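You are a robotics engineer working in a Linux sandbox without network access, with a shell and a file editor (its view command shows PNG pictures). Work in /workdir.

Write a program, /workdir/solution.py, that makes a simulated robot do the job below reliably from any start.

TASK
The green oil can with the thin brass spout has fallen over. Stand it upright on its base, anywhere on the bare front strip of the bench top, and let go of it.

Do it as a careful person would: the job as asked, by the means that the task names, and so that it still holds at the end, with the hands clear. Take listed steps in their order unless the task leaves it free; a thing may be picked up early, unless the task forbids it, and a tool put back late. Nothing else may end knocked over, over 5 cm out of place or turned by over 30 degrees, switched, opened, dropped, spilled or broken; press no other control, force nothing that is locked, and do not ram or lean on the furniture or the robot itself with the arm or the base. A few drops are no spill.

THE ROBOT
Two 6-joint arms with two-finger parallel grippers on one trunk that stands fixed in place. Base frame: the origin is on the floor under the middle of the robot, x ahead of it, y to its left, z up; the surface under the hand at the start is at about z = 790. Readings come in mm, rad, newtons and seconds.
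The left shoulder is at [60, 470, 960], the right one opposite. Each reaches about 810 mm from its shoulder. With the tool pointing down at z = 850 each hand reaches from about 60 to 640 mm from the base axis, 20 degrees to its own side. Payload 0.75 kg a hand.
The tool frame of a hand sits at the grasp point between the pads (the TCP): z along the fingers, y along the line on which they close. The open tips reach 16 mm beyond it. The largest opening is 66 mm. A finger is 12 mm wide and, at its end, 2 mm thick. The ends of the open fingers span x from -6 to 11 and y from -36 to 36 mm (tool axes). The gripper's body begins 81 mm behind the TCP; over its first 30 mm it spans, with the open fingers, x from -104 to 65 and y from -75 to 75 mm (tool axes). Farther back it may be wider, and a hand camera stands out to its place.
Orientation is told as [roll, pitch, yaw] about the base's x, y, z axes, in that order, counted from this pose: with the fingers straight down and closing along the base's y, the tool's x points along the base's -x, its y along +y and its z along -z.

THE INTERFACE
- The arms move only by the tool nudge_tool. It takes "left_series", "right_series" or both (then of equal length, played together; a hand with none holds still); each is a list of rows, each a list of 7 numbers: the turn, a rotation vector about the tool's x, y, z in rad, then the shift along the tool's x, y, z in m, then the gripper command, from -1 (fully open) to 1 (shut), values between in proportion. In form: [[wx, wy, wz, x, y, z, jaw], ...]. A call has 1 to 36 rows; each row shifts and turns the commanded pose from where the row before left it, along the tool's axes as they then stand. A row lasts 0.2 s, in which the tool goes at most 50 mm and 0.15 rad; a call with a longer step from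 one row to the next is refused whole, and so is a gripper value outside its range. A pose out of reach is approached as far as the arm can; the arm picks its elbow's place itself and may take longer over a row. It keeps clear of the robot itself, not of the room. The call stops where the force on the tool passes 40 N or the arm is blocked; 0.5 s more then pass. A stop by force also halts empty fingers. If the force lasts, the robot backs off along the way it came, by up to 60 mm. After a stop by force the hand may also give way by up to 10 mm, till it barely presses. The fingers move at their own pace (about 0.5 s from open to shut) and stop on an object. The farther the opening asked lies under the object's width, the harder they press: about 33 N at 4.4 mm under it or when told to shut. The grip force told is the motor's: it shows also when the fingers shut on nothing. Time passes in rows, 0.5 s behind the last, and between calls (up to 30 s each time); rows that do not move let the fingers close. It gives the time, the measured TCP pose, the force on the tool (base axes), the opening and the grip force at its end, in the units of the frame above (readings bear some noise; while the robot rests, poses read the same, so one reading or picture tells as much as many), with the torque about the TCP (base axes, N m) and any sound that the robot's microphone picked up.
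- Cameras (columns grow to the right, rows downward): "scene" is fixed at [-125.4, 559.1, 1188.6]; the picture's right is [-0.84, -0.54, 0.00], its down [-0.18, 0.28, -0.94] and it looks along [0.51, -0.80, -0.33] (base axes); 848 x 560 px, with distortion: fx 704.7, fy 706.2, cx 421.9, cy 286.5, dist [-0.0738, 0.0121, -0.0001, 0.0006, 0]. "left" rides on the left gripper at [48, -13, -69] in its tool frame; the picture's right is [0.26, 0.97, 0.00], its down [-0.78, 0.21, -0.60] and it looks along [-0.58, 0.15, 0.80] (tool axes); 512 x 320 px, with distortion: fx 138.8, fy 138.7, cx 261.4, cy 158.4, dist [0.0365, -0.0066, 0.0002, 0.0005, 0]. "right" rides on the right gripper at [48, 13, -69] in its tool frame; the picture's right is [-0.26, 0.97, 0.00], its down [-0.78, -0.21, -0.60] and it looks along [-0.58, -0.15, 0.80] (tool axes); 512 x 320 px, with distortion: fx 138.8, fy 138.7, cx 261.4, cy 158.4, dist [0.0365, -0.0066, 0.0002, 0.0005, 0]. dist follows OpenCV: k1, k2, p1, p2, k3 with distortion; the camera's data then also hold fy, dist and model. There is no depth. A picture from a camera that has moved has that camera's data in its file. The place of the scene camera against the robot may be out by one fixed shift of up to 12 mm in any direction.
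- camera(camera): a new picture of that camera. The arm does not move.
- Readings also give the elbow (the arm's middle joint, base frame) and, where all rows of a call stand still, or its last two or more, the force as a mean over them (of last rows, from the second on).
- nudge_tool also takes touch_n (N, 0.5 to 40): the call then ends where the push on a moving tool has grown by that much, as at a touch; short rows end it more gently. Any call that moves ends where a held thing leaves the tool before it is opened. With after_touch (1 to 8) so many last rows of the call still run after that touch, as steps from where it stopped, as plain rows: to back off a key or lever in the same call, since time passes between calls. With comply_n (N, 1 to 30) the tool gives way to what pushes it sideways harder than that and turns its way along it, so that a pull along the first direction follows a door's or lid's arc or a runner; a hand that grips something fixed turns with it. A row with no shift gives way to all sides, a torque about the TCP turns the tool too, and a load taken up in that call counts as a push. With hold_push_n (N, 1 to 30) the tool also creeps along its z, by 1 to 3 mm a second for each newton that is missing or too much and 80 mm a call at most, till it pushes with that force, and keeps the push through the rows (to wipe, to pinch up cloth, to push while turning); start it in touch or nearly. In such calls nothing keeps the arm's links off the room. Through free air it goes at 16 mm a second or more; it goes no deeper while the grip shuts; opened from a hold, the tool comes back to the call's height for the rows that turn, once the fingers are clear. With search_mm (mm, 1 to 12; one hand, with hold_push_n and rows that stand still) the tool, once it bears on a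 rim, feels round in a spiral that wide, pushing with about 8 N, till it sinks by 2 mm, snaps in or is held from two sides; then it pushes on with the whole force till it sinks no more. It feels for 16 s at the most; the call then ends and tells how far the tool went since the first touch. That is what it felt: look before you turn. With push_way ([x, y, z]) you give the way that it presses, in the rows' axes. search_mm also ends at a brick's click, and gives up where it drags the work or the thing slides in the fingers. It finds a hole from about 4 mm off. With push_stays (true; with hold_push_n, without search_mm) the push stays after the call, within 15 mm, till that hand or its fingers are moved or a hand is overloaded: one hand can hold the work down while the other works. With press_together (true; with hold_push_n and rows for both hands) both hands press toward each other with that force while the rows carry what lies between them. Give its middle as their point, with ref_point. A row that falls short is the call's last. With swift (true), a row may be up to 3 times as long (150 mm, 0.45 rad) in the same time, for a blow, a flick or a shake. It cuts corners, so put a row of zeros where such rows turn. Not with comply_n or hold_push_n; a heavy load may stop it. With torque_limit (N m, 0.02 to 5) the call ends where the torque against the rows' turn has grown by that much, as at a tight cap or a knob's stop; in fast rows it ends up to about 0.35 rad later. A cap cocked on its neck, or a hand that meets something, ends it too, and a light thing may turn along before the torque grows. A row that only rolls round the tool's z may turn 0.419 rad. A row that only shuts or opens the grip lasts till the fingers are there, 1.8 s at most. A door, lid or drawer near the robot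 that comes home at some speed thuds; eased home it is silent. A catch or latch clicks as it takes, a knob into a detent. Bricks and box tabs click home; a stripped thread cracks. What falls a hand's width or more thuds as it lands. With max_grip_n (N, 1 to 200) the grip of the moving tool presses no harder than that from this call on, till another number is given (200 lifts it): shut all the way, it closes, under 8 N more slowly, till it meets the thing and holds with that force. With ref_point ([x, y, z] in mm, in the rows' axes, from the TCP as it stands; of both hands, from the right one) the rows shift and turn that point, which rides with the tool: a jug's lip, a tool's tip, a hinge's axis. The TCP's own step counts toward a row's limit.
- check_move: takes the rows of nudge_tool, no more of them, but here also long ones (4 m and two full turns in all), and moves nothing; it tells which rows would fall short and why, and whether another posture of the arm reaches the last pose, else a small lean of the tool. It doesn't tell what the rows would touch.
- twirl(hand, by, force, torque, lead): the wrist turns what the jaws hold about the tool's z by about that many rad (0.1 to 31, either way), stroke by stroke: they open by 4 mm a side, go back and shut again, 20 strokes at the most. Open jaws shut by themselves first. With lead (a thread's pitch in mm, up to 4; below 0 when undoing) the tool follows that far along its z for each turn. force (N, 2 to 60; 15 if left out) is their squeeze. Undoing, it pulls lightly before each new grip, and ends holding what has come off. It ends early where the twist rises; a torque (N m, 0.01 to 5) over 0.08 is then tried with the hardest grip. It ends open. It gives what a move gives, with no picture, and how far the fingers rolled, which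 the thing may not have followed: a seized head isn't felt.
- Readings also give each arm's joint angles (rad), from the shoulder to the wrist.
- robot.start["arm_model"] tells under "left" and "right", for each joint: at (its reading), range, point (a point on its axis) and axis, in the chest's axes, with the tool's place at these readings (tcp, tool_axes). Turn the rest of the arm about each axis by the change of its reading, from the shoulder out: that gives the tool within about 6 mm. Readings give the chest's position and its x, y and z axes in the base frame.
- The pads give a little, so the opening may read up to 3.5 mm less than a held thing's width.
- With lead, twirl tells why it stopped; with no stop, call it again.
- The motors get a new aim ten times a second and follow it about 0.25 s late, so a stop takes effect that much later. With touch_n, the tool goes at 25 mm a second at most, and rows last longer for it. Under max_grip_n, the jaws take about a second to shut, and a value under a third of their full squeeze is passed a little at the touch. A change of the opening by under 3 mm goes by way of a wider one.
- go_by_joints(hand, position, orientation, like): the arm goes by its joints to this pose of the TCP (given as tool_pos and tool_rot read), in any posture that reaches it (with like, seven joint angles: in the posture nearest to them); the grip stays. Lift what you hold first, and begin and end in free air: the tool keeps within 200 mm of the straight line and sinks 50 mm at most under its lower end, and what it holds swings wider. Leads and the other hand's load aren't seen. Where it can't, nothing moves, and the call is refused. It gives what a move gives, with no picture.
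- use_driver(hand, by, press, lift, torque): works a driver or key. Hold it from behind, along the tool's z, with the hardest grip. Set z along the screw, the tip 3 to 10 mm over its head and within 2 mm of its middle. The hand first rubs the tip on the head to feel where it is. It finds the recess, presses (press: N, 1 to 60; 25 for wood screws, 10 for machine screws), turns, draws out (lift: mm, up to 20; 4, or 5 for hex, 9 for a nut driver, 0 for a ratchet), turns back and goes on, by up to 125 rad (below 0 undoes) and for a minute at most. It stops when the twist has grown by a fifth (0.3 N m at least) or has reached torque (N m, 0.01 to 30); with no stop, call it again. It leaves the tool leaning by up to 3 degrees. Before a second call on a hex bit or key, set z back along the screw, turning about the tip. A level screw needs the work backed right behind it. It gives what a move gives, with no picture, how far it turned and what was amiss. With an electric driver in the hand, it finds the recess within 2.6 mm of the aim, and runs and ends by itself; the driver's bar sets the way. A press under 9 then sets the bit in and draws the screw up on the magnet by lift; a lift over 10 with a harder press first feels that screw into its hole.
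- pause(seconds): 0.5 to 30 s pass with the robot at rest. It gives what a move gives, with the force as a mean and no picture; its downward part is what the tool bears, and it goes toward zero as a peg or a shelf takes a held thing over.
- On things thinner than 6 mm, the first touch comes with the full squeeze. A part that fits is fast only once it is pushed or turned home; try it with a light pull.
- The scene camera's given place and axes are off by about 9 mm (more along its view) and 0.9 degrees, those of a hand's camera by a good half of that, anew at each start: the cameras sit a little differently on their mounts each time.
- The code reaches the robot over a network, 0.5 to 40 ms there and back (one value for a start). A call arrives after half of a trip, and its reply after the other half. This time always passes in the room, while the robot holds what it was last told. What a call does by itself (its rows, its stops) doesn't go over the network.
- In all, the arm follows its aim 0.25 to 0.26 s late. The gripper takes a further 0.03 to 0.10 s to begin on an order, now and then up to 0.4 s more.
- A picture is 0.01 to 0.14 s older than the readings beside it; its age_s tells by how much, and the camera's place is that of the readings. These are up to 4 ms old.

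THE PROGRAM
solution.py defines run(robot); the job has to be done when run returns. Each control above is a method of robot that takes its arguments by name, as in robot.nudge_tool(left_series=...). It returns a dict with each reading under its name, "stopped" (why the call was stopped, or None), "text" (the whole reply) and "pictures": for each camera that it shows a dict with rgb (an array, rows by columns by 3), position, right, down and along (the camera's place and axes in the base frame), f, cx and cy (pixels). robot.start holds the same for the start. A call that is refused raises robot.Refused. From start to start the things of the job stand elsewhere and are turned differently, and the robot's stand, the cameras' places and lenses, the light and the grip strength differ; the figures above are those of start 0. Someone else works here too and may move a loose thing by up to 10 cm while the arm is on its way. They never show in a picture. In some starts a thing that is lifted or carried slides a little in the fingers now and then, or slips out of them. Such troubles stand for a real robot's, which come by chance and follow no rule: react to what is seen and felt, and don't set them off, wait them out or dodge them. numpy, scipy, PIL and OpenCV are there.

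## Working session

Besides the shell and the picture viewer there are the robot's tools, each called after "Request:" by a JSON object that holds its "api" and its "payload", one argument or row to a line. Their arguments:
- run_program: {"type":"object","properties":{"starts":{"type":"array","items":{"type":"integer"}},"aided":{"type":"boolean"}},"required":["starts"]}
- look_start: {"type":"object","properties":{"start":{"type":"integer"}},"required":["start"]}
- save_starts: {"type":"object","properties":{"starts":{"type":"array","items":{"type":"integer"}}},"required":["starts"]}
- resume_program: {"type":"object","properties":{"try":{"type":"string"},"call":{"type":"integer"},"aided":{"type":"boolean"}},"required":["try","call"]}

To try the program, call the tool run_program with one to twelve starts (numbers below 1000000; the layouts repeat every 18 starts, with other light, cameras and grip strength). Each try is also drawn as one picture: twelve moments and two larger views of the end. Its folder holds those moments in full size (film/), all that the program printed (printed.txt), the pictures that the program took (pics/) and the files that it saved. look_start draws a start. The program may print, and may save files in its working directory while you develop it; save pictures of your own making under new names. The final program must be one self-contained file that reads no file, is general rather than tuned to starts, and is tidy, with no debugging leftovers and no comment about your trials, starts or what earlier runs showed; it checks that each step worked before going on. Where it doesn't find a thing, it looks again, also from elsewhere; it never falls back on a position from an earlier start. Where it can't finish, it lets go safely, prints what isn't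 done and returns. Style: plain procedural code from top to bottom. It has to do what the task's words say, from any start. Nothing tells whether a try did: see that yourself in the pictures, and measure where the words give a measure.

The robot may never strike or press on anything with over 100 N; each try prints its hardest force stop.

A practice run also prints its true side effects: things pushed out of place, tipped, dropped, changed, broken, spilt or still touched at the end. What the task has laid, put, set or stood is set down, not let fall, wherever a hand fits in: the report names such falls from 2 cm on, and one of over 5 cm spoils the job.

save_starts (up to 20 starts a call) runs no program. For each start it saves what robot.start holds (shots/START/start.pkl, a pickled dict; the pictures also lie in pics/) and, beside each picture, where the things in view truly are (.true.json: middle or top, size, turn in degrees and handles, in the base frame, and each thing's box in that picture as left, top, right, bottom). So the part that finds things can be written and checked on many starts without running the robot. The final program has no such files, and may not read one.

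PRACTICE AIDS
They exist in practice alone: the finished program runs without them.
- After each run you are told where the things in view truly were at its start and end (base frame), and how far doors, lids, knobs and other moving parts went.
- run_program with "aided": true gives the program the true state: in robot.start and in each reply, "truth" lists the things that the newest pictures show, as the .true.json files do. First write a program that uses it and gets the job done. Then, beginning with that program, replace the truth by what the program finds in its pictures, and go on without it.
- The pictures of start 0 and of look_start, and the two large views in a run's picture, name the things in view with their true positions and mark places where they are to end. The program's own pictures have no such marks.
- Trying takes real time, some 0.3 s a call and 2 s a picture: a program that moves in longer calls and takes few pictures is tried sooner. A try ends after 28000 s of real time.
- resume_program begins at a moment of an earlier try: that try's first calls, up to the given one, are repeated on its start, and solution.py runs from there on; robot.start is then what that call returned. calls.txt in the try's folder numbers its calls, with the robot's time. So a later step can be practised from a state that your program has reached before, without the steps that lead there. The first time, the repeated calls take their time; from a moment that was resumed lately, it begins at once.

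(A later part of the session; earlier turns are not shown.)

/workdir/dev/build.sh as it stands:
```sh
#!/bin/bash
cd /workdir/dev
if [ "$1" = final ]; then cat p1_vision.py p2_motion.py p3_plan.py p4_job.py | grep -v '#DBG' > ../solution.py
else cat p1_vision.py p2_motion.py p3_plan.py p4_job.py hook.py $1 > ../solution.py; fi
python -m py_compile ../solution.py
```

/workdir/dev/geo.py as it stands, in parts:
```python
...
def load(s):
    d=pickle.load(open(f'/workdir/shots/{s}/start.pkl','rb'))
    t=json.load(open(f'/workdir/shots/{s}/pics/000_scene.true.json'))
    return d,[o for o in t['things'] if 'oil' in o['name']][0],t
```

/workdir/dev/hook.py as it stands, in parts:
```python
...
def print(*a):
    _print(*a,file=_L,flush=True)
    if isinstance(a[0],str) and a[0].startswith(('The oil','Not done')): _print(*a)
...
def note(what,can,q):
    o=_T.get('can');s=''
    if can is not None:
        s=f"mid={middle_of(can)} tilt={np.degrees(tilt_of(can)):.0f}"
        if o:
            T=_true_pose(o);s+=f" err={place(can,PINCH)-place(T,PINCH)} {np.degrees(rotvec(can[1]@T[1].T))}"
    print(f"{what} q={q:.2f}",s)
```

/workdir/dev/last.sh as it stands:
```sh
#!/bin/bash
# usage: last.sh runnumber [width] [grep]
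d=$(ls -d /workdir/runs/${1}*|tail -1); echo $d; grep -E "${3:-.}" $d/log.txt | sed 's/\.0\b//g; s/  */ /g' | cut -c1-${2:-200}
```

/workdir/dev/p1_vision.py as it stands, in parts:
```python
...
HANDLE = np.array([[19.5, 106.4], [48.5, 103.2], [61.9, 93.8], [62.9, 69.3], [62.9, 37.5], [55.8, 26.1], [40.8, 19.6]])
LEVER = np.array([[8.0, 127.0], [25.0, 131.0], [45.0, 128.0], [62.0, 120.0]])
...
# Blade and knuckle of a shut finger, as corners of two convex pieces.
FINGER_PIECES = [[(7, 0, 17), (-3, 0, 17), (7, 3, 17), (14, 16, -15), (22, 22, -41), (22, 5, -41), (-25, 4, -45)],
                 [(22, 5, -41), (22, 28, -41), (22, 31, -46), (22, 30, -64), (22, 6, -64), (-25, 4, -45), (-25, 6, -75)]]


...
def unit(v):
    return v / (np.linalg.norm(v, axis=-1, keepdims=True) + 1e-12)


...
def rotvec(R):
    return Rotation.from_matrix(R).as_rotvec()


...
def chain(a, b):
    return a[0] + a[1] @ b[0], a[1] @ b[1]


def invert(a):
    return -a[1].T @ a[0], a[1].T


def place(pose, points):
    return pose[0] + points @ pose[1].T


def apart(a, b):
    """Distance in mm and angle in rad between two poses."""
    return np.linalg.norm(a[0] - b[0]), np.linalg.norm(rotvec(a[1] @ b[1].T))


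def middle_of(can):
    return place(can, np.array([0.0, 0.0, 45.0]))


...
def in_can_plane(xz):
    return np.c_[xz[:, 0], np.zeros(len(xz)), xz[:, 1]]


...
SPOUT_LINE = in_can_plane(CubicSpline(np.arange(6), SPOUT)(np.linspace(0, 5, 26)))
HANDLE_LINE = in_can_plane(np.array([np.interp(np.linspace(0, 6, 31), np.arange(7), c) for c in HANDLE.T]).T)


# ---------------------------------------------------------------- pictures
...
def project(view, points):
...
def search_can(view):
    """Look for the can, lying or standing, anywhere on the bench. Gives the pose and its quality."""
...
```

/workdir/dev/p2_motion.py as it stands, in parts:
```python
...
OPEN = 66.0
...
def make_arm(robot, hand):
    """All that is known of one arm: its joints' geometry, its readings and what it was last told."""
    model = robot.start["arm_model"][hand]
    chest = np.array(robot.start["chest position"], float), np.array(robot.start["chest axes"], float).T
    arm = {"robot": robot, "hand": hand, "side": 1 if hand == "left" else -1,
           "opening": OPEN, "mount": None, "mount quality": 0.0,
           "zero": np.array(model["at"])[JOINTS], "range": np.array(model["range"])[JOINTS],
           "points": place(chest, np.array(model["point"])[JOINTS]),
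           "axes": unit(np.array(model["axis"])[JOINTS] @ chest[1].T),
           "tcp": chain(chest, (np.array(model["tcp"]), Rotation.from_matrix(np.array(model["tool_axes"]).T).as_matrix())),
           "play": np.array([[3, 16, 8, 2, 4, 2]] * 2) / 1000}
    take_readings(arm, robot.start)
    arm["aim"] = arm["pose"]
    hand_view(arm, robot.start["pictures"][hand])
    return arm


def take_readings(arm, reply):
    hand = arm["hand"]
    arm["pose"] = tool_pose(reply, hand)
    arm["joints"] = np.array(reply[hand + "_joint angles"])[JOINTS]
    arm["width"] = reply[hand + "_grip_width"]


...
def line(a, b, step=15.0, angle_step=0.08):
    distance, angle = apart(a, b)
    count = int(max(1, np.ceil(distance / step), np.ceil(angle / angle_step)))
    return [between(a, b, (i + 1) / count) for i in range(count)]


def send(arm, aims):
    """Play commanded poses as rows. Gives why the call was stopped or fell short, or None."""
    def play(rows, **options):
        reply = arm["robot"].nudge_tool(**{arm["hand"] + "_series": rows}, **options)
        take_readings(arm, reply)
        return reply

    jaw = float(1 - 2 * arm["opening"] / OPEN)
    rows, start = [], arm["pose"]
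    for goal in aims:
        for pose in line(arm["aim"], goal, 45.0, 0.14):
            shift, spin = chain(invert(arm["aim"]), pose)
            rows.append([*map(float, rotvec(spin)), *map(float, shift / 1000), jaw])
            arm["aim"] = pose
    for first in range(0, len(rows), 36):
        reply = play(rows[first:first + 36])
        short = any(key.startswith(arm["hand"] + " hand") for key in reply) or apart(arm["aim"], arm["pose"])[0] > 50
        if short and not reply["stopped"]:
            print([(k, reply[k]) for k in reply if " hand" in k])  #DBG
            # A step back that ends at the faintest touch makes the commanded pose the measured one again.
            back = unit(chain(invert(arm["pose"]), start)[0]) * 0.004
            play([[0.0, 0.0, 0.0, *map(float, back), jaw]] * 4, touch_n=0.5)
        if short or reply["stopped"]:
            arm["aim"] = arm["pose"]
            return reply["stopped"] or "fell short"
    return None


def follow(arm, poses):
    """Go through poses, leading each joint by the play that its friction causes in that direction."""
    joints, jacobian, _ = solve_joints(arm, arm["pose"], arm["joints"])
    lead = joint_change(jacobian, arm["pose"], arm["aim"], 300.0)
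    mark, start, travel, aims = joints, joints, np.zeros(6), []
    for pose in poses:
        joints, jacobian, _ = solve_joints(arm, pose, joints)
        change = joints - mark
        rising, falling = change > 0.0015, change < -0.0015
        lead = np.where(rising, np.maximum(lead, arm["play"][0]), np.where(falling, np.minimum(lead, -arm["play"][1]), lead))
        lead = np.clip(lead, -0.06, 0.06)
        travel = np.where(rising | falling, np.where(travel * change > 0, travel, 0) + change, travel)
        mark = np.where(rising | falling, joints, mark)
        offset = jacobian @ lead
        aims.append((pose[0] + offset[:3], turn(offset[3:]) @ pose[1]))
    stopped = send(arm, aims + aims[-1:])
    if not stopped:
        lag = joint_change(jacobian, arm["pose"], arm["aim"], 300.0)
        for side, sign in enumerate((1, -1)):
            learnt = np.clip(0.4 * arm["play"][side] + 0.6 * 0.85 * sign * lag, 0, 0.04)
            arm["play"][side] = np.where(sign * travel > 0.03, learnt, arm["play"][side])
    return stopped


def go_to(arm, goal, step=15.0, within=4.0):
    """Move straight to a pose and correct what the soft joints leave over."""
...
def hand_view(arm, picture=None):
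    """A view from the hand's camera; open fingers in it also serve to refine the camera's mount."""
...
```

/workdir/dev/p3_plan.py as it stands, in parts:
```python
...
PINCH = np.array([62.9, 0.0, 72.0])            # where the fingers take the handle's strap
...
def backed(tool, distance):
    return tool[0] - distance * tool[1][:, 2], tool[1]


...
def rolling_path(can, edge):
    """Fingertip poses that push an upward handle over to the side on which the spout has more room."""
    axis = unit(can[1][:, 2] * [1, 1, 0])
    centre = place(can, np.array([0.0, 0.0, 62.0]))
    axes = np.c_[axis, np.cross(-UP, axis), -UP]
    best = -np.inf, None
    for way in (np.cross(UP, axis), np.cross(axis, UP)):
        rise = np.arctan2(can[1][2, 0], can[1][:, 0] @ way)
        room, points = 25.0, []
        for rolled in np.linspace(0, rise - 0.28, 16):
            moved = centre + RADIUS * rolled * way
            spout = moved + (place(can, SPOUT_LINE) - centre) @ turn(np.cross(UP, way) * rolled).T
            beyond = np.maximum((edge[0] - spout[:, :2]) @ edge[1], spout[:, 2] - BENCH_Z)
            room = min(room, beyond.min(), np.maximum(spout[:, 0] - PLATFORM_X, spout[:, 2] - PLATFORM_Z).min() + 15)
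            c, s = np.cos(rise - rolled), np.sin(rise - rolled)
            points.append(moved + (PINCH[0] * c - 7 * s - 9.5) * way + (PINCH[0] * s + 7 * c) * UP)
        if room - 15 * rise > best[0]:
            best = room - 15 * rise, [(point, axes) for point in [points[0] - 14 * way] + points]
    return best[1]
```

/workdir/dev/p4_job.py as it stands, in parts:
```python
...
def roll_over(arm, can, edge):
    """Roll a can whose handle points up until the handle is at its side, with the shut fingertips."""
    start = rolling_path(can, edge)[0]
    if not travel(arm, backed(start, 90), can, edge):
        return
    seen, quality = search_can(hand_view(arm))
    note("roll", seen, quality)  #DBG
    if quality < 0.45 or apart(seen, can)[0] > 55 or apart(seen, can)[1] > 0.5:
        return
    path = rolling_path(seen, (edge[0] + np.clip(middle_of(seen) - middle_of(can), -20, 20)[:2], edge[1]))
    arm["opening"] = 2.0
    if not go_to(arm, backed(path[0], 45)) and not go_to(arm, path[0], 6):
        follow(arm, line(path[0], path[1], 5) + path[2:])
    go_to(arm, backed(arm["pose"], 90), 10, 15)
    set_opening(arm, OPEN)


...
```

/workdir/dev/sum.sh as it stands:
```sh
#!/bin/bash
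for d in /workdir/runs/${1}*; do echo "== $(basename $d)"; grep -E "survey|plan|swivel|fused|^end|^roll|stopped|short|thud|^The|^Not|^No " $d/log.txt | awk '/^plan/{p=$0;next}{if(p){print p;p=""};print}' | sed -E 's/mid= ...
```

```bash
cd /workdir/dev; ./last.sh 020_start25 190 | head -48; ls /workdir/runs/020_start25*
```

```text
/workdir/runs/020_start25
 t=3.7 n=9 r p=[ 289.7 -280.5 1070.3] lag=[-1.1 -1.8 2.1] F=[10.8, 9.8, 8.2] w=65.9/0 q=[ 39. -12. 101. 0. 91. 39.] ([339, 176, 799], -86, 91, 890)
 t=5.7 n=7 l p=[ 321.9 199.7 1068.6] lag=[-1.3 2.1 5. ] F=[11.9, -12.5, 6.8] w=65.9/0 q=[46. 3. 84. 0. 93. 46.] ([339, 176, 799], -86, 91, 890)
survey q=0.83 mid=[393.4 191.1 815.5] tilt=96 err=[ 1.1 16.5 -16.2] [-5.5 -5.8 2. ]
bench ((array([279.3, 186.7]), array([1. , 0.1])), array([403.1, 193.2]))
 t=9 n=7 l p=[370.5 213.1 964.9] lag=[ 0.6 2.6 -6.3] F=[-0.1, -1.3, 5.7] w=65.9/0.1 q=[40. 11. 94. 0. 75. 52.] ([339, 176, 799], -86, 91, 890)
roll q=0.63 mid=[389.9 185.1 823.5] tilt=89 err=[ 10.2 -15. -12.7] [19.2 5.7 2.2]
 t=11.7 n=5 l p=[375.1 180.2 927. ] lag=[ 0.8 -2.6 -2.2] F=[-9.5, 9.7, -0.5] w=2.6/0 q=[43. 17. 93. 0. 70. 55.] ([339, 176, 799], -86, 91, 890)
 t=14 n=9 l p=[376. 165.9 906.8] lag=[ -5. 14.9 -30.5] F=[8.7, -13.2, 32.4] w=3.5/3.4 q=[43. 18. 96. 1. 62. 55.] ([339, 174, 801], -84, 91, 888)
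 t=15.1 n=6 l p=[375.8 165.6 907. ] lag=[0. 0. 0.] F=[-5.2, 4.6, -2.4] w=2.7/0.6 q=[43. 18. 96. 1. 62. 55.] stopped in row 3 (left hand): the force on the tool passed its limit at 40 N (the 
 t=17.6 n=10 l p=[372.2 171.1 993.9] lag=[ 1.2 0.7 12.2] F=[-0.6, -0.4, -8.3] w=2.6/0.1 q=[43. 12. 87. 1. 77. 55.] ([339, 176, 799], -86, 91, 890)
 t=19.2 n=3 l p=[372.3 171.4 996.1] lag=[ 1.1 0.4 10. ] F=[-1.2, 0.2, -8.3] w=65.6/0.1 q=[43. 12. 86. 1. 78. 55.] ([339, 176, 799], -86, 91, 890)
 t=21.1 n=7 l p=[ 302.4 243.7 1067.1] lag=[-2.4 2.6 4.3] F=[9.9, -10.4, 3.9] w=65.6/0.2 q=[43. -5. 94. -0. 91. 43.] ([339, 176, 799], -86, 91, 890)
survey q=0.89 mid=[394.1 190.4 817.3] tilt=89 err=[ 10.5 10.1 -11.7] [0.2 2.4 1.6]
bench ((array([284. , 186.1]), array([1. , 0.1])), array([395.9, 208.4]))
 t=24.9 n=7 l p=[372.4 207. 962.8] lag=[ 3.2 -2.1 -2.8] F=[-11.8, 9.3, -2.1] w=65.6/0.1 q=[40. 12. 93. 0. 76. 52.] ([339, 176, 799], -86, 91, 890)
roll q=0.64 mid=[389.8 185.1 823.3] tilt=89 err=[ 9. -17.3 -121.6] [136.6 27.4 1.5]
 t=28.4 n=8 l p=[ 343.7 138.4 1067.8] lag=[ 1.4 -1.8 -2.7] F=[-11, 13.8, -8.3] w=65.6/0.1 q=[50. 16. 67. -0. 97. 49.] ([339, 176, 799], -86, 91, 890)
survey q=0.96 mid=[387.8 191.6 817.8] tilt=91 err=[ 2.3 10.7 -12. ] [0.5 0.5 2.3]
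bench ((array([277.7, 187.4]), array([1. , 0.1])), array([397.5, 193.7]))
 t=31.9 n=7 l p=[365. 207.2 968.1] lag=[0.3 1.3 6.4] F=[13.5, -11.9, 2.4] w=65.6/0.1 q=[41. 11. 94. 0. 76. 53.] ([339, 176, 799], -86, 91, 890)
roll q=0.70 mid=[389.5 185.8 823.5] tilt=88 err=[ 5.9 9.6 -4.6] [-3.8 2.3 2.1]
 t=34.2 n=4 l p=[367.9 205.9 932.3] lag=[-0.3 1.6 -6.9] F=[0.8, -2.1, 5.7] w=2.1/0 q=[41. 13. 98. 0. 69. 53.] ([339, 176, 799], -86, 91, 890)
 t=36.6 n=9 l p=[369.1 206.2 887.6] lag=[-2.7 0.8 -7. ] F=[2.1, -1.4, 6.2] w=2.1/0 q=[ 41. 17. 102. -0. 61. 52.] ([339, 176, 799], -86, 91, 890)
 t=40.9 n=19 l p=[392.7 90.1 847.4] lag=[-0.7 -1.7 -3.4] F=[-10.5, 13.3, 0.8] w=2.1/0 q=[49. 37. 76. 0. 67. 61.] ([343, 153, 823], -82, 91, 838)
 t=43.5 n=10 l p=[393.1 89.5 928.6] lag=[-0.4 -1.9 18.3] F=[0, 0.6, -7.7] w=2.1/0 q=[49. 33. 67. 0. 81. 61.] ([343, 153, 823], -82, 91, 838)
 t=45 n=3 l p=[393.1 89.5 930.6] lag=[-0.4 -1.9 16.3] F=[9.2, -10.3, -3.2] w=65.9/0.1 q=[49. 33. 67. 0. 81. 61.] ([343, 153, 823], -82, 91, 838)
 t=47.8 n=11 l p=[ 315.3 193.2 1073.1] lag=[-1.1 2.6 5.8] F=[11.3, -12.5, 4.5] w=65.9/0.2 q=[47. 3. 84. 0. 92. 47.] ([343, 153, 823], -82, 91, 838)
survey q=0.98 mid=[399.2 144.1 820.3] tilt=86 err=[ 8.9 14.2 -3. ] [-3.7 4. 3.1]
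bench ((array([285.2, 139.5]), array([1. , 0.1])), array([405., 146.]))
plan left [0.83, 0.59, -0] 64 31 [ 60. 30. 99. -42. 38. 105.]
plan left [0.79, 0.66, -0] 64 42 [ 61. 30. 99. -50. 40. 113.]
plan left [0.75, 0.73, -0] 64 42 [ 63. 31. 100. -56. 42. 120.]
 t=56.9 n=18 l p=[321.1 82.9 919.3] lag=[-1.8 -0.5 -6.6] F=[0.4, -2.2, 5.8] w=65.9/0.1 q=[ 71. 17. 104. -49. 52. 116.] ([343, 153, 823], -82, 91, 838)
track q=0.85 mid=[400.3 136.1 828.7] tilt=91 err=[9.7 5.5 1.8] [-1.5 0.2 3.5]
 t=58.4 n=4 l p=[340.6 73.3 890.6] lag=[ 0.8 -1.6 -2.2] F=[-5.4, 13.7, 1.6] w=20.2/0 q=[ 70. 25. 101. -55. 53. 120.] ([343, 153, 823], -82, 91, 838)
 t=59.3 n=2 l p=[340.4 71.6 890.9] lag=[-0.8 -5.5 10. ] F=[-1.2, 2.9, -5.2] w=20.2/0.1 q=[ 70. 25. 100. -54. 53. 120.] ([343, 153, 823], -82, 91, 838)
track q=0.69 mid=[399.8 136.1 830.2] tilt=92 err=[9. 5.3 1.4] [-0.2 -1.4 3.5]
 t=60.8 n=4 l p=[358.7 69.7 871.9] lag=[ 0.2 -2.2 -3.3] F=[-6.2, 11.8, 3.4] w=20.2/0 q=[ 69. 28. 99. -58. 52. 121.] ([343, 153, 823], -82, 91, 838)
track q=0.51 mid=[399.2 135.3 830.4] tilt=92 err=[8.4 4.5 1.5] [-0.2 -1.4 3.5]
 t=62.5 n=5 l p=[372.2 70. 856.6] lag=[ 0.2 -2.6 -2.9] F=[-5.9, 11.8, 3.7] w=20.2/0.1 q=[ 67. 31. 98. -60. 50. 123.] ([343, 153, 823], -82, 91, 838)
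track q=0.33 mid=[399.5 135.8 830. ] tilt=92 err=[8.7 5. 1.2] [-0.2 -1.4 3.5]
 t=64.3 n=6 l p=[388. 69.4 842.8] lag=[ 0.4 -2.1 -3.6] F=[-6.6, 11.8, 4.5] w=20.2/0 q=[ 65. 34. 97. -62. 48. 123.] ([343, 153, 823], -82, 91, 838)
 t=65.3 n=2 l p=[387.8 68.1 841.9] lag=[-1.3 -0.7 -4.5] F=[-5.3, 10, 4.9] w=20.2/0.1 q=[ 65. 34. 96. -61. 48. 123.] ([343, 153, 823], -82, 91, 838)
 t=66.6 n=3 l p=[387.6 68.6 841.3] lag=[-1.1 -1.2 -3.9] F=[-6.2, 11.1, 3] w=3/33.2 q=[ 65. 34. 96. -61. 48. 122.] ([343, 153, 823], -82, 91, 837)
swivel 75 tip 92
 t=68.8 n=7 l p=[386.1 72.8 853.7] lag=[ 2. -6. 22.2] F=[1.1, 0.2, -14] w=3.4/32.6 q=[ 65. 32. 96. -58. 50. 119.] ([340, 154, 823], -81, 90, 850)
 t=70.1 n=4 l p=[387.8 67.5 868.8] lag=[ 1.9 -5.8 21.1] F=[1.7, -6.2, -10.7] w=3.4/32.8 q=[ 65. 31. 96. -58. 49. 118.] ([344, 149, 835], -82, 91, 865)
calls.txt
film
film.png
log.txt
pics
printed.txt
solution.py
```

```bash
cd /workdir/dev; mkdir -p bak2; cp p*.py bak2/; python - <<'E'
import re
s=open('p4_job.py').read()
old=s[s.index('    seen, quality = search_can(hand_view(arm))\n    note("roll"'):s.index('    go_to(arm, backed(arm["pose"], 90), 10, 15)')]
new='''    # From straight above the handle hardly shows against the body, so this look only corrects the can's place.
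    seen, quality = search_can(hand_view(arm))
    note("roll", seen, quality)  #DBG
    if quality < 0.45 or seen[1][:, 2] @ can[1][:, 2] < 0.9 or np.linalg.norm(middle_of(seen) - middle_of(can)) > 35:
        return
    shift = middle_of(seen) - middle_of(can)
    path = rolling_path((can[0] + shift, can[1]), (edge[0] + shift[:2], edge[1]))
    arm["opening"] = 2.0
    if not go_to(arm, backed(path[0], 45)) and not follow(arm, line(arm["pose"], path[0], 6)):
        if apart(arm["pose"], path[0])[0] < 12:
            follow(arm, line(path[0], path[1], 5) + path[2:])
'''
s=s.replace(old,new)
open('p4_job.py','w').write(s)
s=open('p3_plan.py').read()
s=s.replace('[points[0] - 14 * way]','[points[0] - 26 * way]')
open('p3_plan.py','w').write(s)
s=open('p2_motion.py').read()
old=s[s.index('def send(arm, aims):'):s.index('def follow(arm, poses):')]
new='''def play(arm, steps, **options):
    """Play steps (poses in the tool's frame) as rows, with the fingers at the arm's opening."""
    jaw = 1 - 2 * arm["opening"] / OPEN
    rows = [np.r_[rotvec(spin), shift / 1000, jaw].tolist() for shift, spin in steps]
    reply = arm["robot"].nudge_tool(**{arm["hand"] + "_series": rows}, **options)
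    take_readings(arm, reply)
    return reply


def send(arm, aims):
    """Command the hand through poses. Gives why a call was refused, was stopped or fell short, or None."""
    start, poses = arm["pose"], [arm["aim"]]
    for goal in aims:
        poses += line(poses[-1], goal, 45.0, 0.14)
    for first in range(0, len(poses) - 1, 36):
        some = poses[first:first + 37]
        try:
            reply = play(arm, [chain(invert(a), b) for a, b in zip(some, some[1:])])
        except arm["robot"].Refused as refusal:
            return "refused: %s" % refusal
        arm["aim"] = some[-1]
        short = any(key.startswith(arm["hand"] + " hand") for key in reply) or apart(arm["aim"], arm["pose"])[0] > 50
        if short and not reply["stopped"]:
            print([(k, reply[k]) for k in reply if " hand" in k])  #DBG
            # A step back that ends at the faintest touch makes the commanded pose the measured one again.
            play(arm, [(4 * unit(chain(invert(arm["pose"]), start)[0]), np.eye(3))] * 4, touch_n=0.5)
        if short or reply["stopped"]:
            arm["aim"] = arm["pose"]
            return reply["stopped"] or "fell short"
    return None


'''
s=s.replace(old,new)
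open('p2_motion.py','w').write(s)
E
./build.sh; echo ok
```

```text
ok
```

Request:
{"api": "run_program", "payload": {
  "starts": [25,43,61,79],
  "aided": true
}}

```text
start 25: the program ran to its end; ended at 82 s after 50 calls; force stops 0; side effects: none; picture: runs/021_start25/film.png
truly, at the start (base frame, mm): oil can middle [339.0, 176.0, 799.0], turned -86.0 degrees; assembly bench front strip top [410.0, -130.0, 790.0], turned -90.0 degrees; marker pen middle [410.0, -50.0, 799.0], turned -89.0 degrees; cap feed button middle [590.0, -195.0, 840.0], slid to -0.0 (shut 0.0, open 4.0); spring feed button middle [590.0, -247.0, 840.0], slid to -0.0 (shut 0.0, open 4.0)
truly, at the end (base frame, mm): oil can middle [387.0, 134.0, 883.0], turned 19.0 degrees; assembly bench front strip top [410.0, -130.0, 790.0], turned -90.0 degrees; marker pen middle [410.0, -50.0, 799.0], turned -89.0 degrees; fallen cylinder cap middle [717.0, 238.0, 795.0], turned -70.0 degrees; spring feed button middle [590.0, -247.0, 840.0], slid to -0.0 (shut 0.0, open 4.0); wide-bore cylinder body middle [823.0, 305.0, 829.0], turned -75.0 degrees; air valve middle [653.0, -259.0, 849.0], turned to 90.0 degrees (shut 0.0, open 90.0)
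truly, parts that move: cap feed button slides from 0 (shut) to 4 (open) mm: -0 at the start, -0 to -0 on the way, -0 at the end; spring feed button slides from 0 (shut) to 4 (open) mm: -0 at the start, -0 to -0 on the way, -0 at the end; test button slides from 0 (shut) to 4 (open) mm: -0 at the start, -0 to -0 on the way, -0 at the end; reset button slides from 0 (shut) to 4 (open) mm: -0 at the start, -0 to -0 on the way, -0 at the end; air valve turns from 0 (shut) to 90 (open) degrees: 90 at the start, 90 to 90 on the way, 90 at the end; main switch turns from 0 (shut) to 90 (open) degrees: 90 at the start, 90 to 90 on the way, 90 at the end; emergency stop slides from 0 (shut) to 8 (open) mm: 0 at the start, 0 to 0 on the way, 0 at the end; belt switch turns from -50 (shut) to 50 (open) degrees: 0 at the start, 0 to 0 on the way, 0 at the end
The oil can stands on the front strip.

start 43: the program ran to its end; ended at 74 s after 43 calls; force stops 0; side effects: none; picture: runs/021_start43/film.png
truly, at the start (base frame, mm): oil can middle [339.0, 176.0, 799.0], turned -86.0 degrees; assembly bench front strip top [410.0, -130.0, 790.0], turned -90.0 degrees; marker pen middle [410.0, -50.0, 799.0], turned -89.0 degrees; cap feed button middle [590.0, -195.0, 840.0], slid to -0.0 (shut 0.0, open 4.0); spring feed button middle [590.0, -247.0, 840.0], slid to -0.0 (shut 0.0, open 4.0); test button middle [590.0, -299.0, 840.0], slid to -0.0 (shut 0.0, open 4.0); belt switch middle [653.0, -195.0, 849.0], turned to 0.0 degrees (shut -50.0, open 50.0); reset button middle [590.0, -351.0, 840.0], slid to -0.0 (shut 0.0, open 4.0); air valve middle [653.0, -259.0, 849.0], turned to 90.0 degrees (shut 0.0, open 90.0); main switch middle [653.0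, -323.0, 849.0], turned to 90.0 degrees (shut 0.0, open 90.0); fallen cylinder cap middle [716.0, 238.0, 795.0], turned -70.0 degrees; emergency stop middle [648.0, -403.0, 862.0], slid to 0.0 (shut 0.0, open 8.0)
truly, at the end (base frame, mm): oil can middle [362.0, 110.0, 883.0], turned 1.0 degrees; assembly bench front strip top [410.0, -130.0, 790.0], turned -90.0 degrees; marker pen middle [410.0, -50.0, 799.0], turned -89.0 degrees; fallen cylinder cap middle [716.0, 238.0, 795.0], turned -70.0 degrees; cap feed button middle [590.0, -195.0, 840.0], slid to -0.0 (shut 0.0, open 4.0); spring feed button middle [590.0, -247.0, 840.0], slid to -0.0 (shut 0.0, open 4.0); test button middle [590.0, -299.0, 840.0], slid to -0.0 (shut 0.0, open 4.0); wide-bore cylinder body middle [822.0, 305.0, 829.0], turned -75.0 degrees; air valve middle [653.0, -259.0, 849.0], turned to 90.0 degrees (shut 0.0, open 90.0); spring shuttle middle [855.0, 86.0, 810.0], slid to 0.0 (shut 0.0, open 69.0)
truly, parts that move: cap feed button slides from 0 (shut) to 4 (open) mm: -0 at the start, -0 to -0 on the way, -0 at the end; spring feed button slides from 0 (shut) to 4 (open) mm: -0 at the start, -0 to -0 on the way, -0 at the end; test button slides from 0 (shut) to 4 (open) mm: -0 at the start, -0 to -0 on the way, -0 at the end; belt switch turns from -50 (shut) to 50 (open) degrees: 0 at the start, 0 to 0 on the way, 0 at the end; reset button slides from 0 (shut) to 4 (open) mm: -0 at the start, -0 to -0 on the way, -0 at the end; air valve turns from 0 (shut) to 90 (open) degrees: 90 at the start, 90 to 90 on the way, 90 at the end; main switch turns from 0 (shut) to 90 (open) degrees: 90 at the start, 90 to 90 on the way, 90 at the end; emergency stop slides from 0 (shut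) to 8 (open) mm: 0 at the start, 0 to 0 on the way, 0 at the end
The oil can stands on the front strip.

start 61: the program ran to its end; ended at 77 s after 43 calls; force stops 0; side effects: none; picture: runs/021_start61/film.png
truly, at the start (base frame, mm): oil can middle [339.0, 176.0, 799.0], turned -86.0 degrees; assembly bench front strip top [410.0, -130.0, 790.0], turned -90.0 degrees; marker pen middle [410.0, -50.0, 799.0], turned -89.0 degrees; cap feed button middle [590.0, -195.0, 840.0], slid to -0.0 (shut 0.0, open 4.0); spring feed button middle [590.0, -247.0, 840.0], slid to -0.0 (shut 0.0, open 4.0); test button middle [590.0, -299.0, 840.0], slid to -0.0 (shut 0.0, open 4.0); belt switch middle [653.0, -195.0, 849.0], turned to 0.0 degrees (shut -50.0, open 50.0); air valve middle [653.0, -259.0, 849.0], turned to 90.0 degrees (shut 0.0, open 90.0); main switch middle [653.0, -323.0, 849.0], turned to 90.0 degrees (shut 0.0, open 90.0); fallen cylinder cap middle [717.0, 238.0, 795.0], turned -70.0 degrees
truly, at the end (base frame, mm): oil can middle [367.0, 98.0, 883.0], turned 6.0 degrees; assembly bench front strip top [410.0, -130.0, 790.0], turned -90.0 degrees; marker pen middle [410.0, -50.0, 799.0], turned -89.0 degrees; fallen cylinder cap middle [717.0, 238.0, 795.0], turned -70.0 degrees; cap feed button middle [590.0, -195.0, 840.0], slid to -0.0 (shut 0.0, open 4.0); spring feed button middle [590.0, -247.0, 840.0], slid to -0.0 (shut 0.0, open 4.0); wide-bore cylinder body middle [823.0, 305.0, 829.0], turned -75.0 degrees; air valve middle [653.0, -259.0, 849.0], turned to 90.0 degrees (shut 0.0, open 90.0); spring shuttle middle [855.0, 86.0, 810.0], slid to 0.0 (shut 0.0, open 69.0)
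truly, parts that move: cap feed button slides from 0 (shut) to 4 (open) mm: -0 at the start, -0 to -0 on the way, -0 at the end; spring feed button slides from 0 (shut) to 4 (open) mm: -0 at the start, -0 to -0 on the way, -0 at the end; test button slides from 0 (shut) to 4 (open) mm: -0 at the start, -0 to -0 on the way, -0 at the end; belt switch turns from -50 (shut) to 50 (open) degrees: 0 at the start, 0 to 0 on the way, 0 at the end; air valve turns from 0 (shut) to 90 (open) degrees: 90 at the start, 90 to 90 on the way, 90 at the end; main switch turns from 0 (shut) to 90 (open) degrees: 90 at the start, 90 to 90 on the way, 90 at the end; emergency stop slides from 0 (shut) to 8 (open) mm: 0 at the start, 0 to 0 on the way, 0 at the end; spring shuttle slides from 0 (shut) to 69 (open) mm: 0 at the start, 0 to 0 on the way, 0 at the end
The oil can stands on the front strip.

start 79: the program ran to its end; ended at 81 s after 47 calls; force stops 0; side effects: none; picture: runs/021_start79/film.png
truly, at the start (base frame, mm): oil can middle [339.0, 176.0, 799.0], turned -86.0 degrees; assembly bench front strip top [410.0, -130.0, 790.0], turned -90.0 degrees; marker pen middle [410.0, -50.0, 799.0], turned -89.0 degrees; cap feed button middle [590.0, -195.0, 840.0], slid to -0.0 (shut 0.0, open 4.0); spring feed button middle [590.0, -247.0, 840.0], slid to -0.0 (shut 0.0, open 4.0); test button middle [590.0, -299.0, 840.0], slid to -0.0 (shut 0.0, open 4.0); belt switch middle [653.0, -195.0, 849.0], turned to 0.0 degrees (shut -50.0, open 50.0); air valve middle [653.0, -259.0, 849.0], turned to 90.0 degrees (shut 0.0, open 90.0); main switch middle [653.0, -323.0, 849.0], turned to 90.0 degrees (shut 0.0, open 90.0)
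truly, at the end (base frame, mm): oil can middle [383.0, 132.0, 883.0], turned 18.0 degrees; assembly bench front strip top [410.0, -130.0, 790.0], turned -90.0 degrees; marker pen middle [410.0, -50.0, 799.0], turned -89.0 degrees; fallen cylinder cap middle [717.0, 238.0, 795.0], turned -70.0 degrees; cap feed button middle [590.0, -195.0, 840.0], slid to -0.0 (shut 0.0, open 4.0); wide-bore cylinder body middle [823.0, 305.0, 829.0], turned -75.0 degrees; belt switch middle [653.0, -195.0, 849.0], turned to 0.0 degrees (shut -50.0, open 50.0); spring shuttle middle [855.0, 86.0, 810.0], slid to 0.0 (shut 0.0, open 69.0)
truly, parts that move: cap feed button slides from 0 (shut) to 4 (open) mm: -0 at the start, -0 to -0 on the way, -0 at the end; spring feed button slides from 0 (shut) to 4 (open) mm: -0 at the start, -0 to -0 on the way, -0 at the end; test button slides from 0 (shut) to 4 (open) mm: -0 at the start, -0 to -0 on the way, -0 at the end; belt switch turns from -50 (shut) to 50 (open) degrees: 0 at the start, 0 to 0 on the way, 0 at the end; air valve turns from 0 (shut) to 90 (open) degrees: 90 at the start, 90 to 90 on the way, 90 at the end; main switch turns from 0 (shut) to 90 (open) degrees: 90 at the start, 90 to 90 on the way, 90 at the end; emergency stop slides from 0 (shut) to 8 (open) mm: 0 at the start, 0 to 0 on the way, 0 at the end; reset button slides from 0 (shut) to 4 (open) mm: -0 at the start, -0 to -0 on the way, -0 at the end
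The oil can stands on the front strip.
```

```bash
cd /workdir/dev; ./sum.sh 021 90; ./build.sh final; cd ..; python -m pyflakes solution.py 2>&1 | head; awk 'length>120{print FILENAME": "FNR": "length}' solution.py; grep -n "note(\|DBG\|print(" solution.py; python - <<'E'
import ast,re
src=open('/workdir/solution.py').read()
t=ast.parse(src)
names=[n.name for n in t.body if isinstance(n,ast.FunctionDef)]
for n in t.body:
    if isinstance(n,ast.Assign):
        for x in ast.walk(n.targets[0]):
            if isinstance(x,ast.Name): names.append(x.id)
    if isinstance(n,(ast.Import,ast.ImportFrom)): names+= [a.asname or a.name for a in n.names]
print([n for n in names if len(re.findall(r'\b'+n+r'\b',src))<2])
print([m.start() for m in re.finditer(r'\n\n\n\n',src)], len(src.splitlines()))
E
```

```text
== 021_start25
survey q=0.89 tilt=97 |roll q=0.55 tilt=96 |survey q=0.91 tilt=89 |roll q=0.62 tilt=89 |survey q=0.97 tilt=87 |plan left [0.75, 0.73, -0] 64 42 [ 63. 32. 99. -57. 43. 121.]|swivel 75 tip 92|fused q=1.00 tilt=6 |swivel 15 tip 6|fused q=1.00 tilt=2 |end q=0.90 tilt=3 |The oil can stands on the front strip.|0.81 0.70 0.55 0.37 
== 021_start43
survey q=0.95 tilt=97 |roll q=0.63 tilt=89 |survey q=0.97 tilt=89 |plan left [0.75, 0.73, -0] 64 42 [ 63. 33. 99. -59. 45. 121.]|swivel 75 tip 93|fused q=1.00 tilt=5 |end q=0.91 tilt=3 |The oil can stands on the front strip.|0.82 0.68 0.53 0.38 
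== 021_start61
survey q=0.93 tilt=96 |roll q=0.61 tilt=90 |survey q=0.98 tilt=89 |plan left [0.75, 0.73, -0] 64 41 [ 63. 32. 100. -60. 44. 122.]|swivel 75 tip 92|fused q=1.00 tilt=3 |end q=0.91 tilt=3 |The oil can stands on the front strip.|0.81 0.68 0.53 0.28 
== 021_start79
survey q=0.88 tilt=97 |roll q=0.57 tilt=91 |survey q=0.97 tilt=90 |plan left [0.75, 0.73, -0] 64 42 [ 64. 33. 98. -59. 46. 121.]|swivel 75 tip 93|fused q=1.00 tilt=6 |swivel 15 tip 6|fused q=1.00 tilt=2 |end q=0.90 tilt=3 |The oil can stands on the front strip.|0.83 0.64 0.54 0.44 
python3.13: No module named pyflakes
solution.py: 34: 121
solution.py: 413: 123
solution.py: 425: 121
solution.py: 457: 123
solution.py: 552: 125
solution.py: 659: 124
solution.py: 888: 124
1011:            print("Not done: the oil can, or a free place for it, was not found.")
1015:            print("The oil can stands on the front strip.")
1053:                    print("The oil can stands on the front strip.")
1055:    print("Not done: the oil can was not seen standing on the front strip.")
['run']
[] 1055
```

View /workdir/runs/021_start79/film.png

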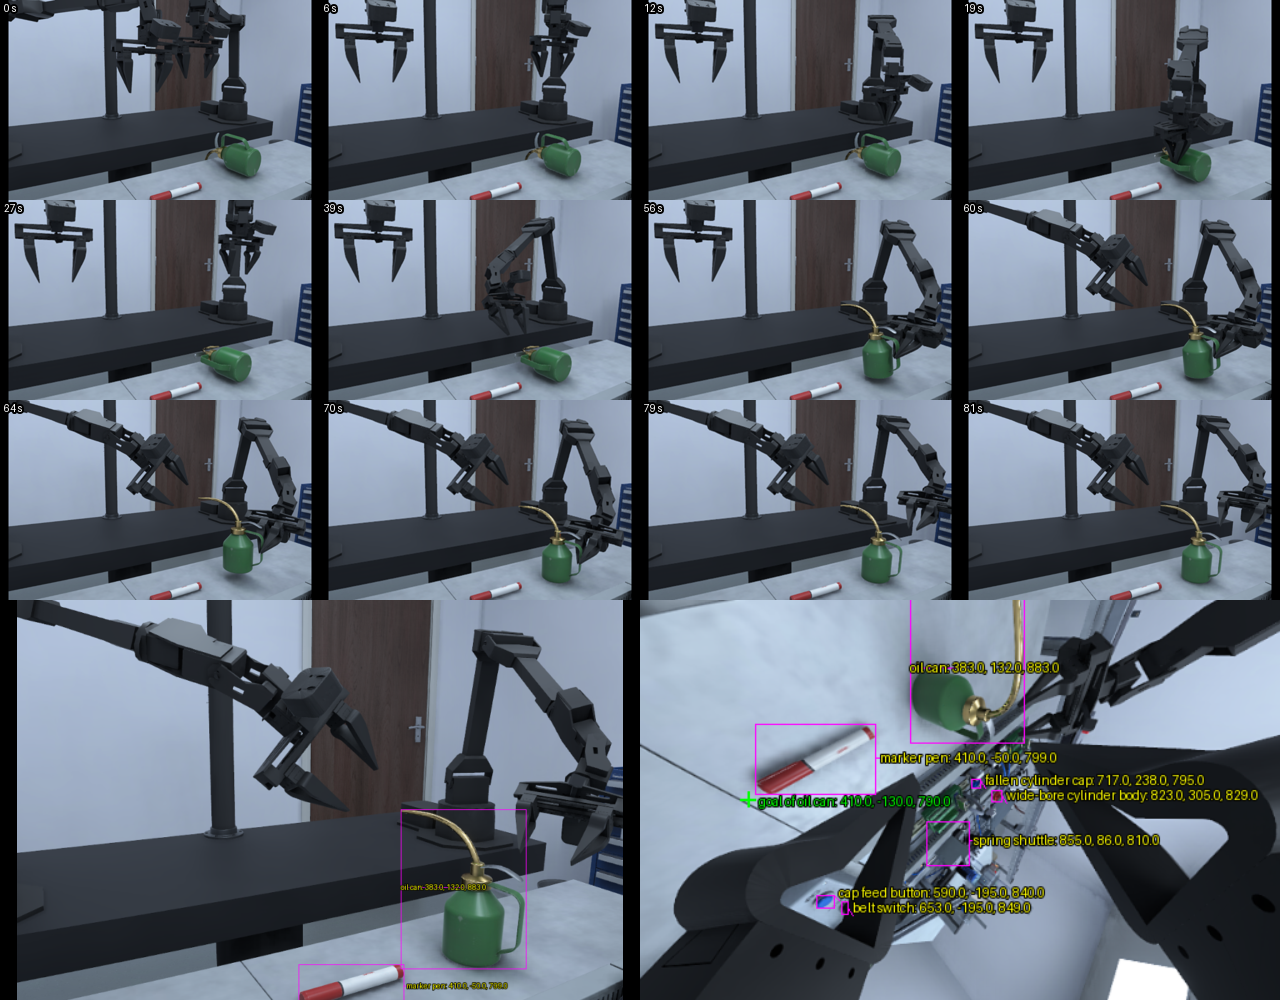

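```bash
cd /workdir; for n in 34 413 425 457 552 659 888; do sed -n "${n}p" solution.py; done; python - <<'E'
import json,glob
for s in range(18):
    f=sorted(glob.glob(f'/workdir/shots/{s}/**/*scene*.true.json',recursive=True))
    d=json.load(open(f[0])); d=d if isinstance(d,list) else d.get('things',d)
    print(s,[(o.get('top') or o.get('centre'),o.get('size')) for o in d if 'strip' in o['name']],[o.get('centre') for o in d if o['name']=='oil can'])
E
```

```text
                 [(22, 5, -41), (22, 28, -41), (22, 31, -46), (22, 30, -64), (22, 6, -64), (-25, 4, -45), (-25, 6, -75)]]
        inner, outer = (tuple(np.clip(np.round(row + k * inward), 0, len(offsets) - 1).astype(int).T) for k in (1.5, -1.5))
    lines = [project(view, place(can, part)).astype(np.int32) for part in (SPOUT_LINE, HANDLE_LINE, in_can_plane(LEVER))]
           "tcp": chain(chest, (np.array(model["tcp"]), Rotation.from_matrix(np.array(model["tool_axes"]).T).as_matrix())),
        lead = np.where(rising, np.maximum(lead, arm["play"][0]), np.where(falling, np.minimum(lead, -arm["play"][1]), lead))
    return min((joints - arm["range"][:, 0]).min(), (arm["range"][:, 1] - joints).min(), joints[4] - 0.15, joints[2] - 0.65)
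        if quality > least and np.linalg.norm(place(seen, PINCH) - place(can, PINCH)) < drift and apart(seen, can)[1] < 0.5:
0 [([360.0, -130.0, 790.0], [1340.0, 250.0])] [[292.0, 140.0, 832.0]]
1 [([360.0, -130.0, 790.0], [1340.0, 250.0])] [[292.0, 140.0, 832.0]]
2 [([360.0, -130.0, 790.0], [1340.0, 250.0])] [[292.0, 140.0, 832.0]]
3 [([360.0, -180.0, 790.0], [1340.0, 250.0])] [[292.0, 90.0, 832.0]]
4 [([410.0, -130.0, 790.0], [1340.0, 250.0])] [[342.0, 140.0, 832.0]]
5 [([410.0, -180.0, 790.0], [1340.0, 250.0])] [[342.0, 90.0, 832.0]]
6 [([360.0, -130.0, 790.0], [1340.0, 250.0])] [[292.0, 140.0, 832.0]]
7 [([410.0, -130.0, 790.0], [1340.0, 250.0])] [[339.0, 176.0, 799.0]]
8 [([360.0, -80.0, 790.0], [1340.0, 250.0])] [[292.0, 190.0, 832.0]]
9 [([360.0, -130.0, 790.0], [1340.0, 250.0])] [[292.0, 140.0, 832.0]]
10 [([360.0, -80.0, 790.0], [1340.0, 250.0])] [[292.0, 190.0, 832.0]]
11 [([360.0, -80.0, 790.0], [1340.0, 250.0])] [[292.0, 190.0, 832.0]]
12 [([410.0, -130.0, 790.0], [1340.0, 250.0])] [[342.0, 140.0, 832.0]]
13 [([410.0, -130.0, 790.0], [1340.0, 250.0])] [[347.0, 136.0, 832.0]]
14 [([360.0, -130.0, 790.0], [1340.0, 250.0])] [[292.0, 140.0, 832.0]]
15 [([360.0, -130.0, 790.0], [1340.0, 250.0])] [[292.0, 140.0, 832.0]]
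16 [([360.0, -180.0, 790.0], [1340.0, 250.0])] [[292.0, 90.0, 832.0]]
17 [([410.0, -130.0, 790.0], [1340.0, 250.0])] [[342.0, 140.0, 832.0]]
```

```bash
cd /workdir/dev; python - <<'E'
def rep(f,a,b):
    s=open(f).read(); assert s.count(a)==1,(f,a,s.count(a)); open(f,'w').write(s.replace(a,b))
rep('p1_vision.py','''FINGER_PIECES = [[(7, 0, 17), (-3, 0, 17), (7, 3, 17), (14, 16, -15), (22, 22, -41), (22, 5, -41), (-25, 4, -45)],
                 [(22, 5, -41), (22, 28, -41), (22, 31, -46), (22, 30, -64), (22, 6, -64), (-25, 4, -45), (-25, 6, -75)]]''',
'''FINGER_PIECES = [
    [(7, 0, 17), (-3, 0, 17), (7, 3, 17), (14, 16, -15), (22, 22, -41), (22, 5, -41), (-25, 4, -45)],
    [(22, 5, -41), (22, 28, -41), (22, 31, -46), (22, 30, -64), (22, 6, -64), (-25, 4, -45), (-25, 6, -75)]]''')
rep('p1_vision.py','''        inner, outer = (tuple(np.clip(np.round(row + k * inward), 0, len(offsets) - 1).astype(int).T) for k in (1.5, -1.5))''',
'''        inner, outer = (tuple(np.clip(np.round(row + k * inward), 0, len(offsets) - 1).astype(int).T)
                        for k in (1.5, -1.5))''')
rep('p1_vision.py','''    lines = [project(view, place(can, part)).astype(np.int32) for part in (SPOUT_LINE, HANDLE_LINE, in_can_plane(LEVER))]''',
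'''    lines = [project(view, place(can, part)).astype(np.int32) for part in (SPOUT_LINE, HANDLE_LINE, LEVER_LINE)]''')
rep('p1_vision.py','''np.arange(7), c) for c in HANDLE.T]).T)
''','''np.arange(7), c) for c in HANDLE.T]).T)
LEVER_LINE = in_can_plane(LEVER)
''')
rep('p2_motion.py','''    arm = {"robot": robot''','''    tcp = np.array(model["tcp"]), Rotation.from_matrix(np.array(model["tool_axes"]).T).as_matrix()
    arm = {"robot": robot''')
rep('p2_motion.py','''           "tcp": chain(chest, (np.array(model["tcp"]), Rotation.from_matrix(np.array(model["tool_axes"]).T).as_matrix())),
           "play"''','''           "tcp": chain(chest, tcp), "play"''')
rep('p2_motion.py','''        lead = np.where(rising, np.maximum(lead, arm["play"][0]), np.where(falling, np.minimum(lead, -arm["play"][1]), lead))
        lead = np.clip(lead, -0.06, 0.06)
''','''        lead = np.where(rising, np.maximum(lead, arm["play"][0]), lead)
        lead = np.where(falling, np.minimum(lead, -arm["play"][1]), lead)
        lead = np.clip(lead, -0.06, 0.06)
''')
rep('p3_plan.py','''    return min((joints - arm["range"][:, 0]).min(), (arm["range"][:, 1] - joints).min(), joints[4] - 0.15, joints[2] - 0.65)''',
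'''    low, high = arm["range"].T
    return min((joints - low).min(), (high - joints).min(), joints[4] - 0.15, joints[2] - 0.65)''')
rep('p4_job.py','''        if quality > least and np.linalg.norm(place(seen, PINCH) - place(can, PINCH)) < drift and apart(seen, can)[1] < 0.5:
''','''        moved = np.linalg.norm(place(seen, PINCH) - place(can, PINCH))
        if quality > least and moved < drift and apart(seen, can)[1] < 0.5:
''')
E
./build.sh final; awk 'length>120{print FNR": "length}' ../solution.py; sed -n 430,440p ../solution.py; md5sum ../solution.py
```

```text
    bare = seen & (cv2.medianBlur(light.astype(np.float32), 5) > 0.66) & (tint < 0.25)
    free = bare | (sample(silhouette.astype(np.float32), pixels) > 0.5)
    room = cell * cv2.distanceTransform(free.astype(np.uint8), cv2.DIST_L2, 5)
    depth = (grid - edge[0]) @ edge[1]
    room = np.minimum(room, np.minimum(depth, STRIP_DEPTH - depth))
    merit = np.minimum(room, 85) - 0.15 * away
    index = np.unravel_index(np.argmax(merit), merit.shape)
    return (edge, grid[index]) if room[index] > RADIUS + 6 else None

# ---------------------------------------------------------------- the arm

06cd013f4739265f1f227e6ca75614eb  ../solution.py
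```

```bash
cd /workdir/dev; sed -i '1i\\' p2_motion.py; ./build.sh final; grep -n -B3 "^# -----" ../solution.py | cut -c1-60; md5sum ../solution.py
```

```text
35-    [(22, 5, -41), (22, 28, -41), (22, 31, -46), (22, 30,
36-
37-
38:# -------------------------------------------------------
--
105-LEVER_LINE = in_can_plane(LEVER)
106-
107-
108:# ------------------------------------------------------
--
437-    return (edge, grid[index]) if room[index] > RADIUS +
438-
439-
440:# ------------------------------------------------------
--
605-    return make_view(robot.camera(camera="scene")["pictu
606-
607-
608:# ------------------------------------------------------
--
790-    return best[1]
791-
792-
793:# ------------------------------------------------------
89009463b7d475bc4f122f0dbb1b3597  ../solution.py
```

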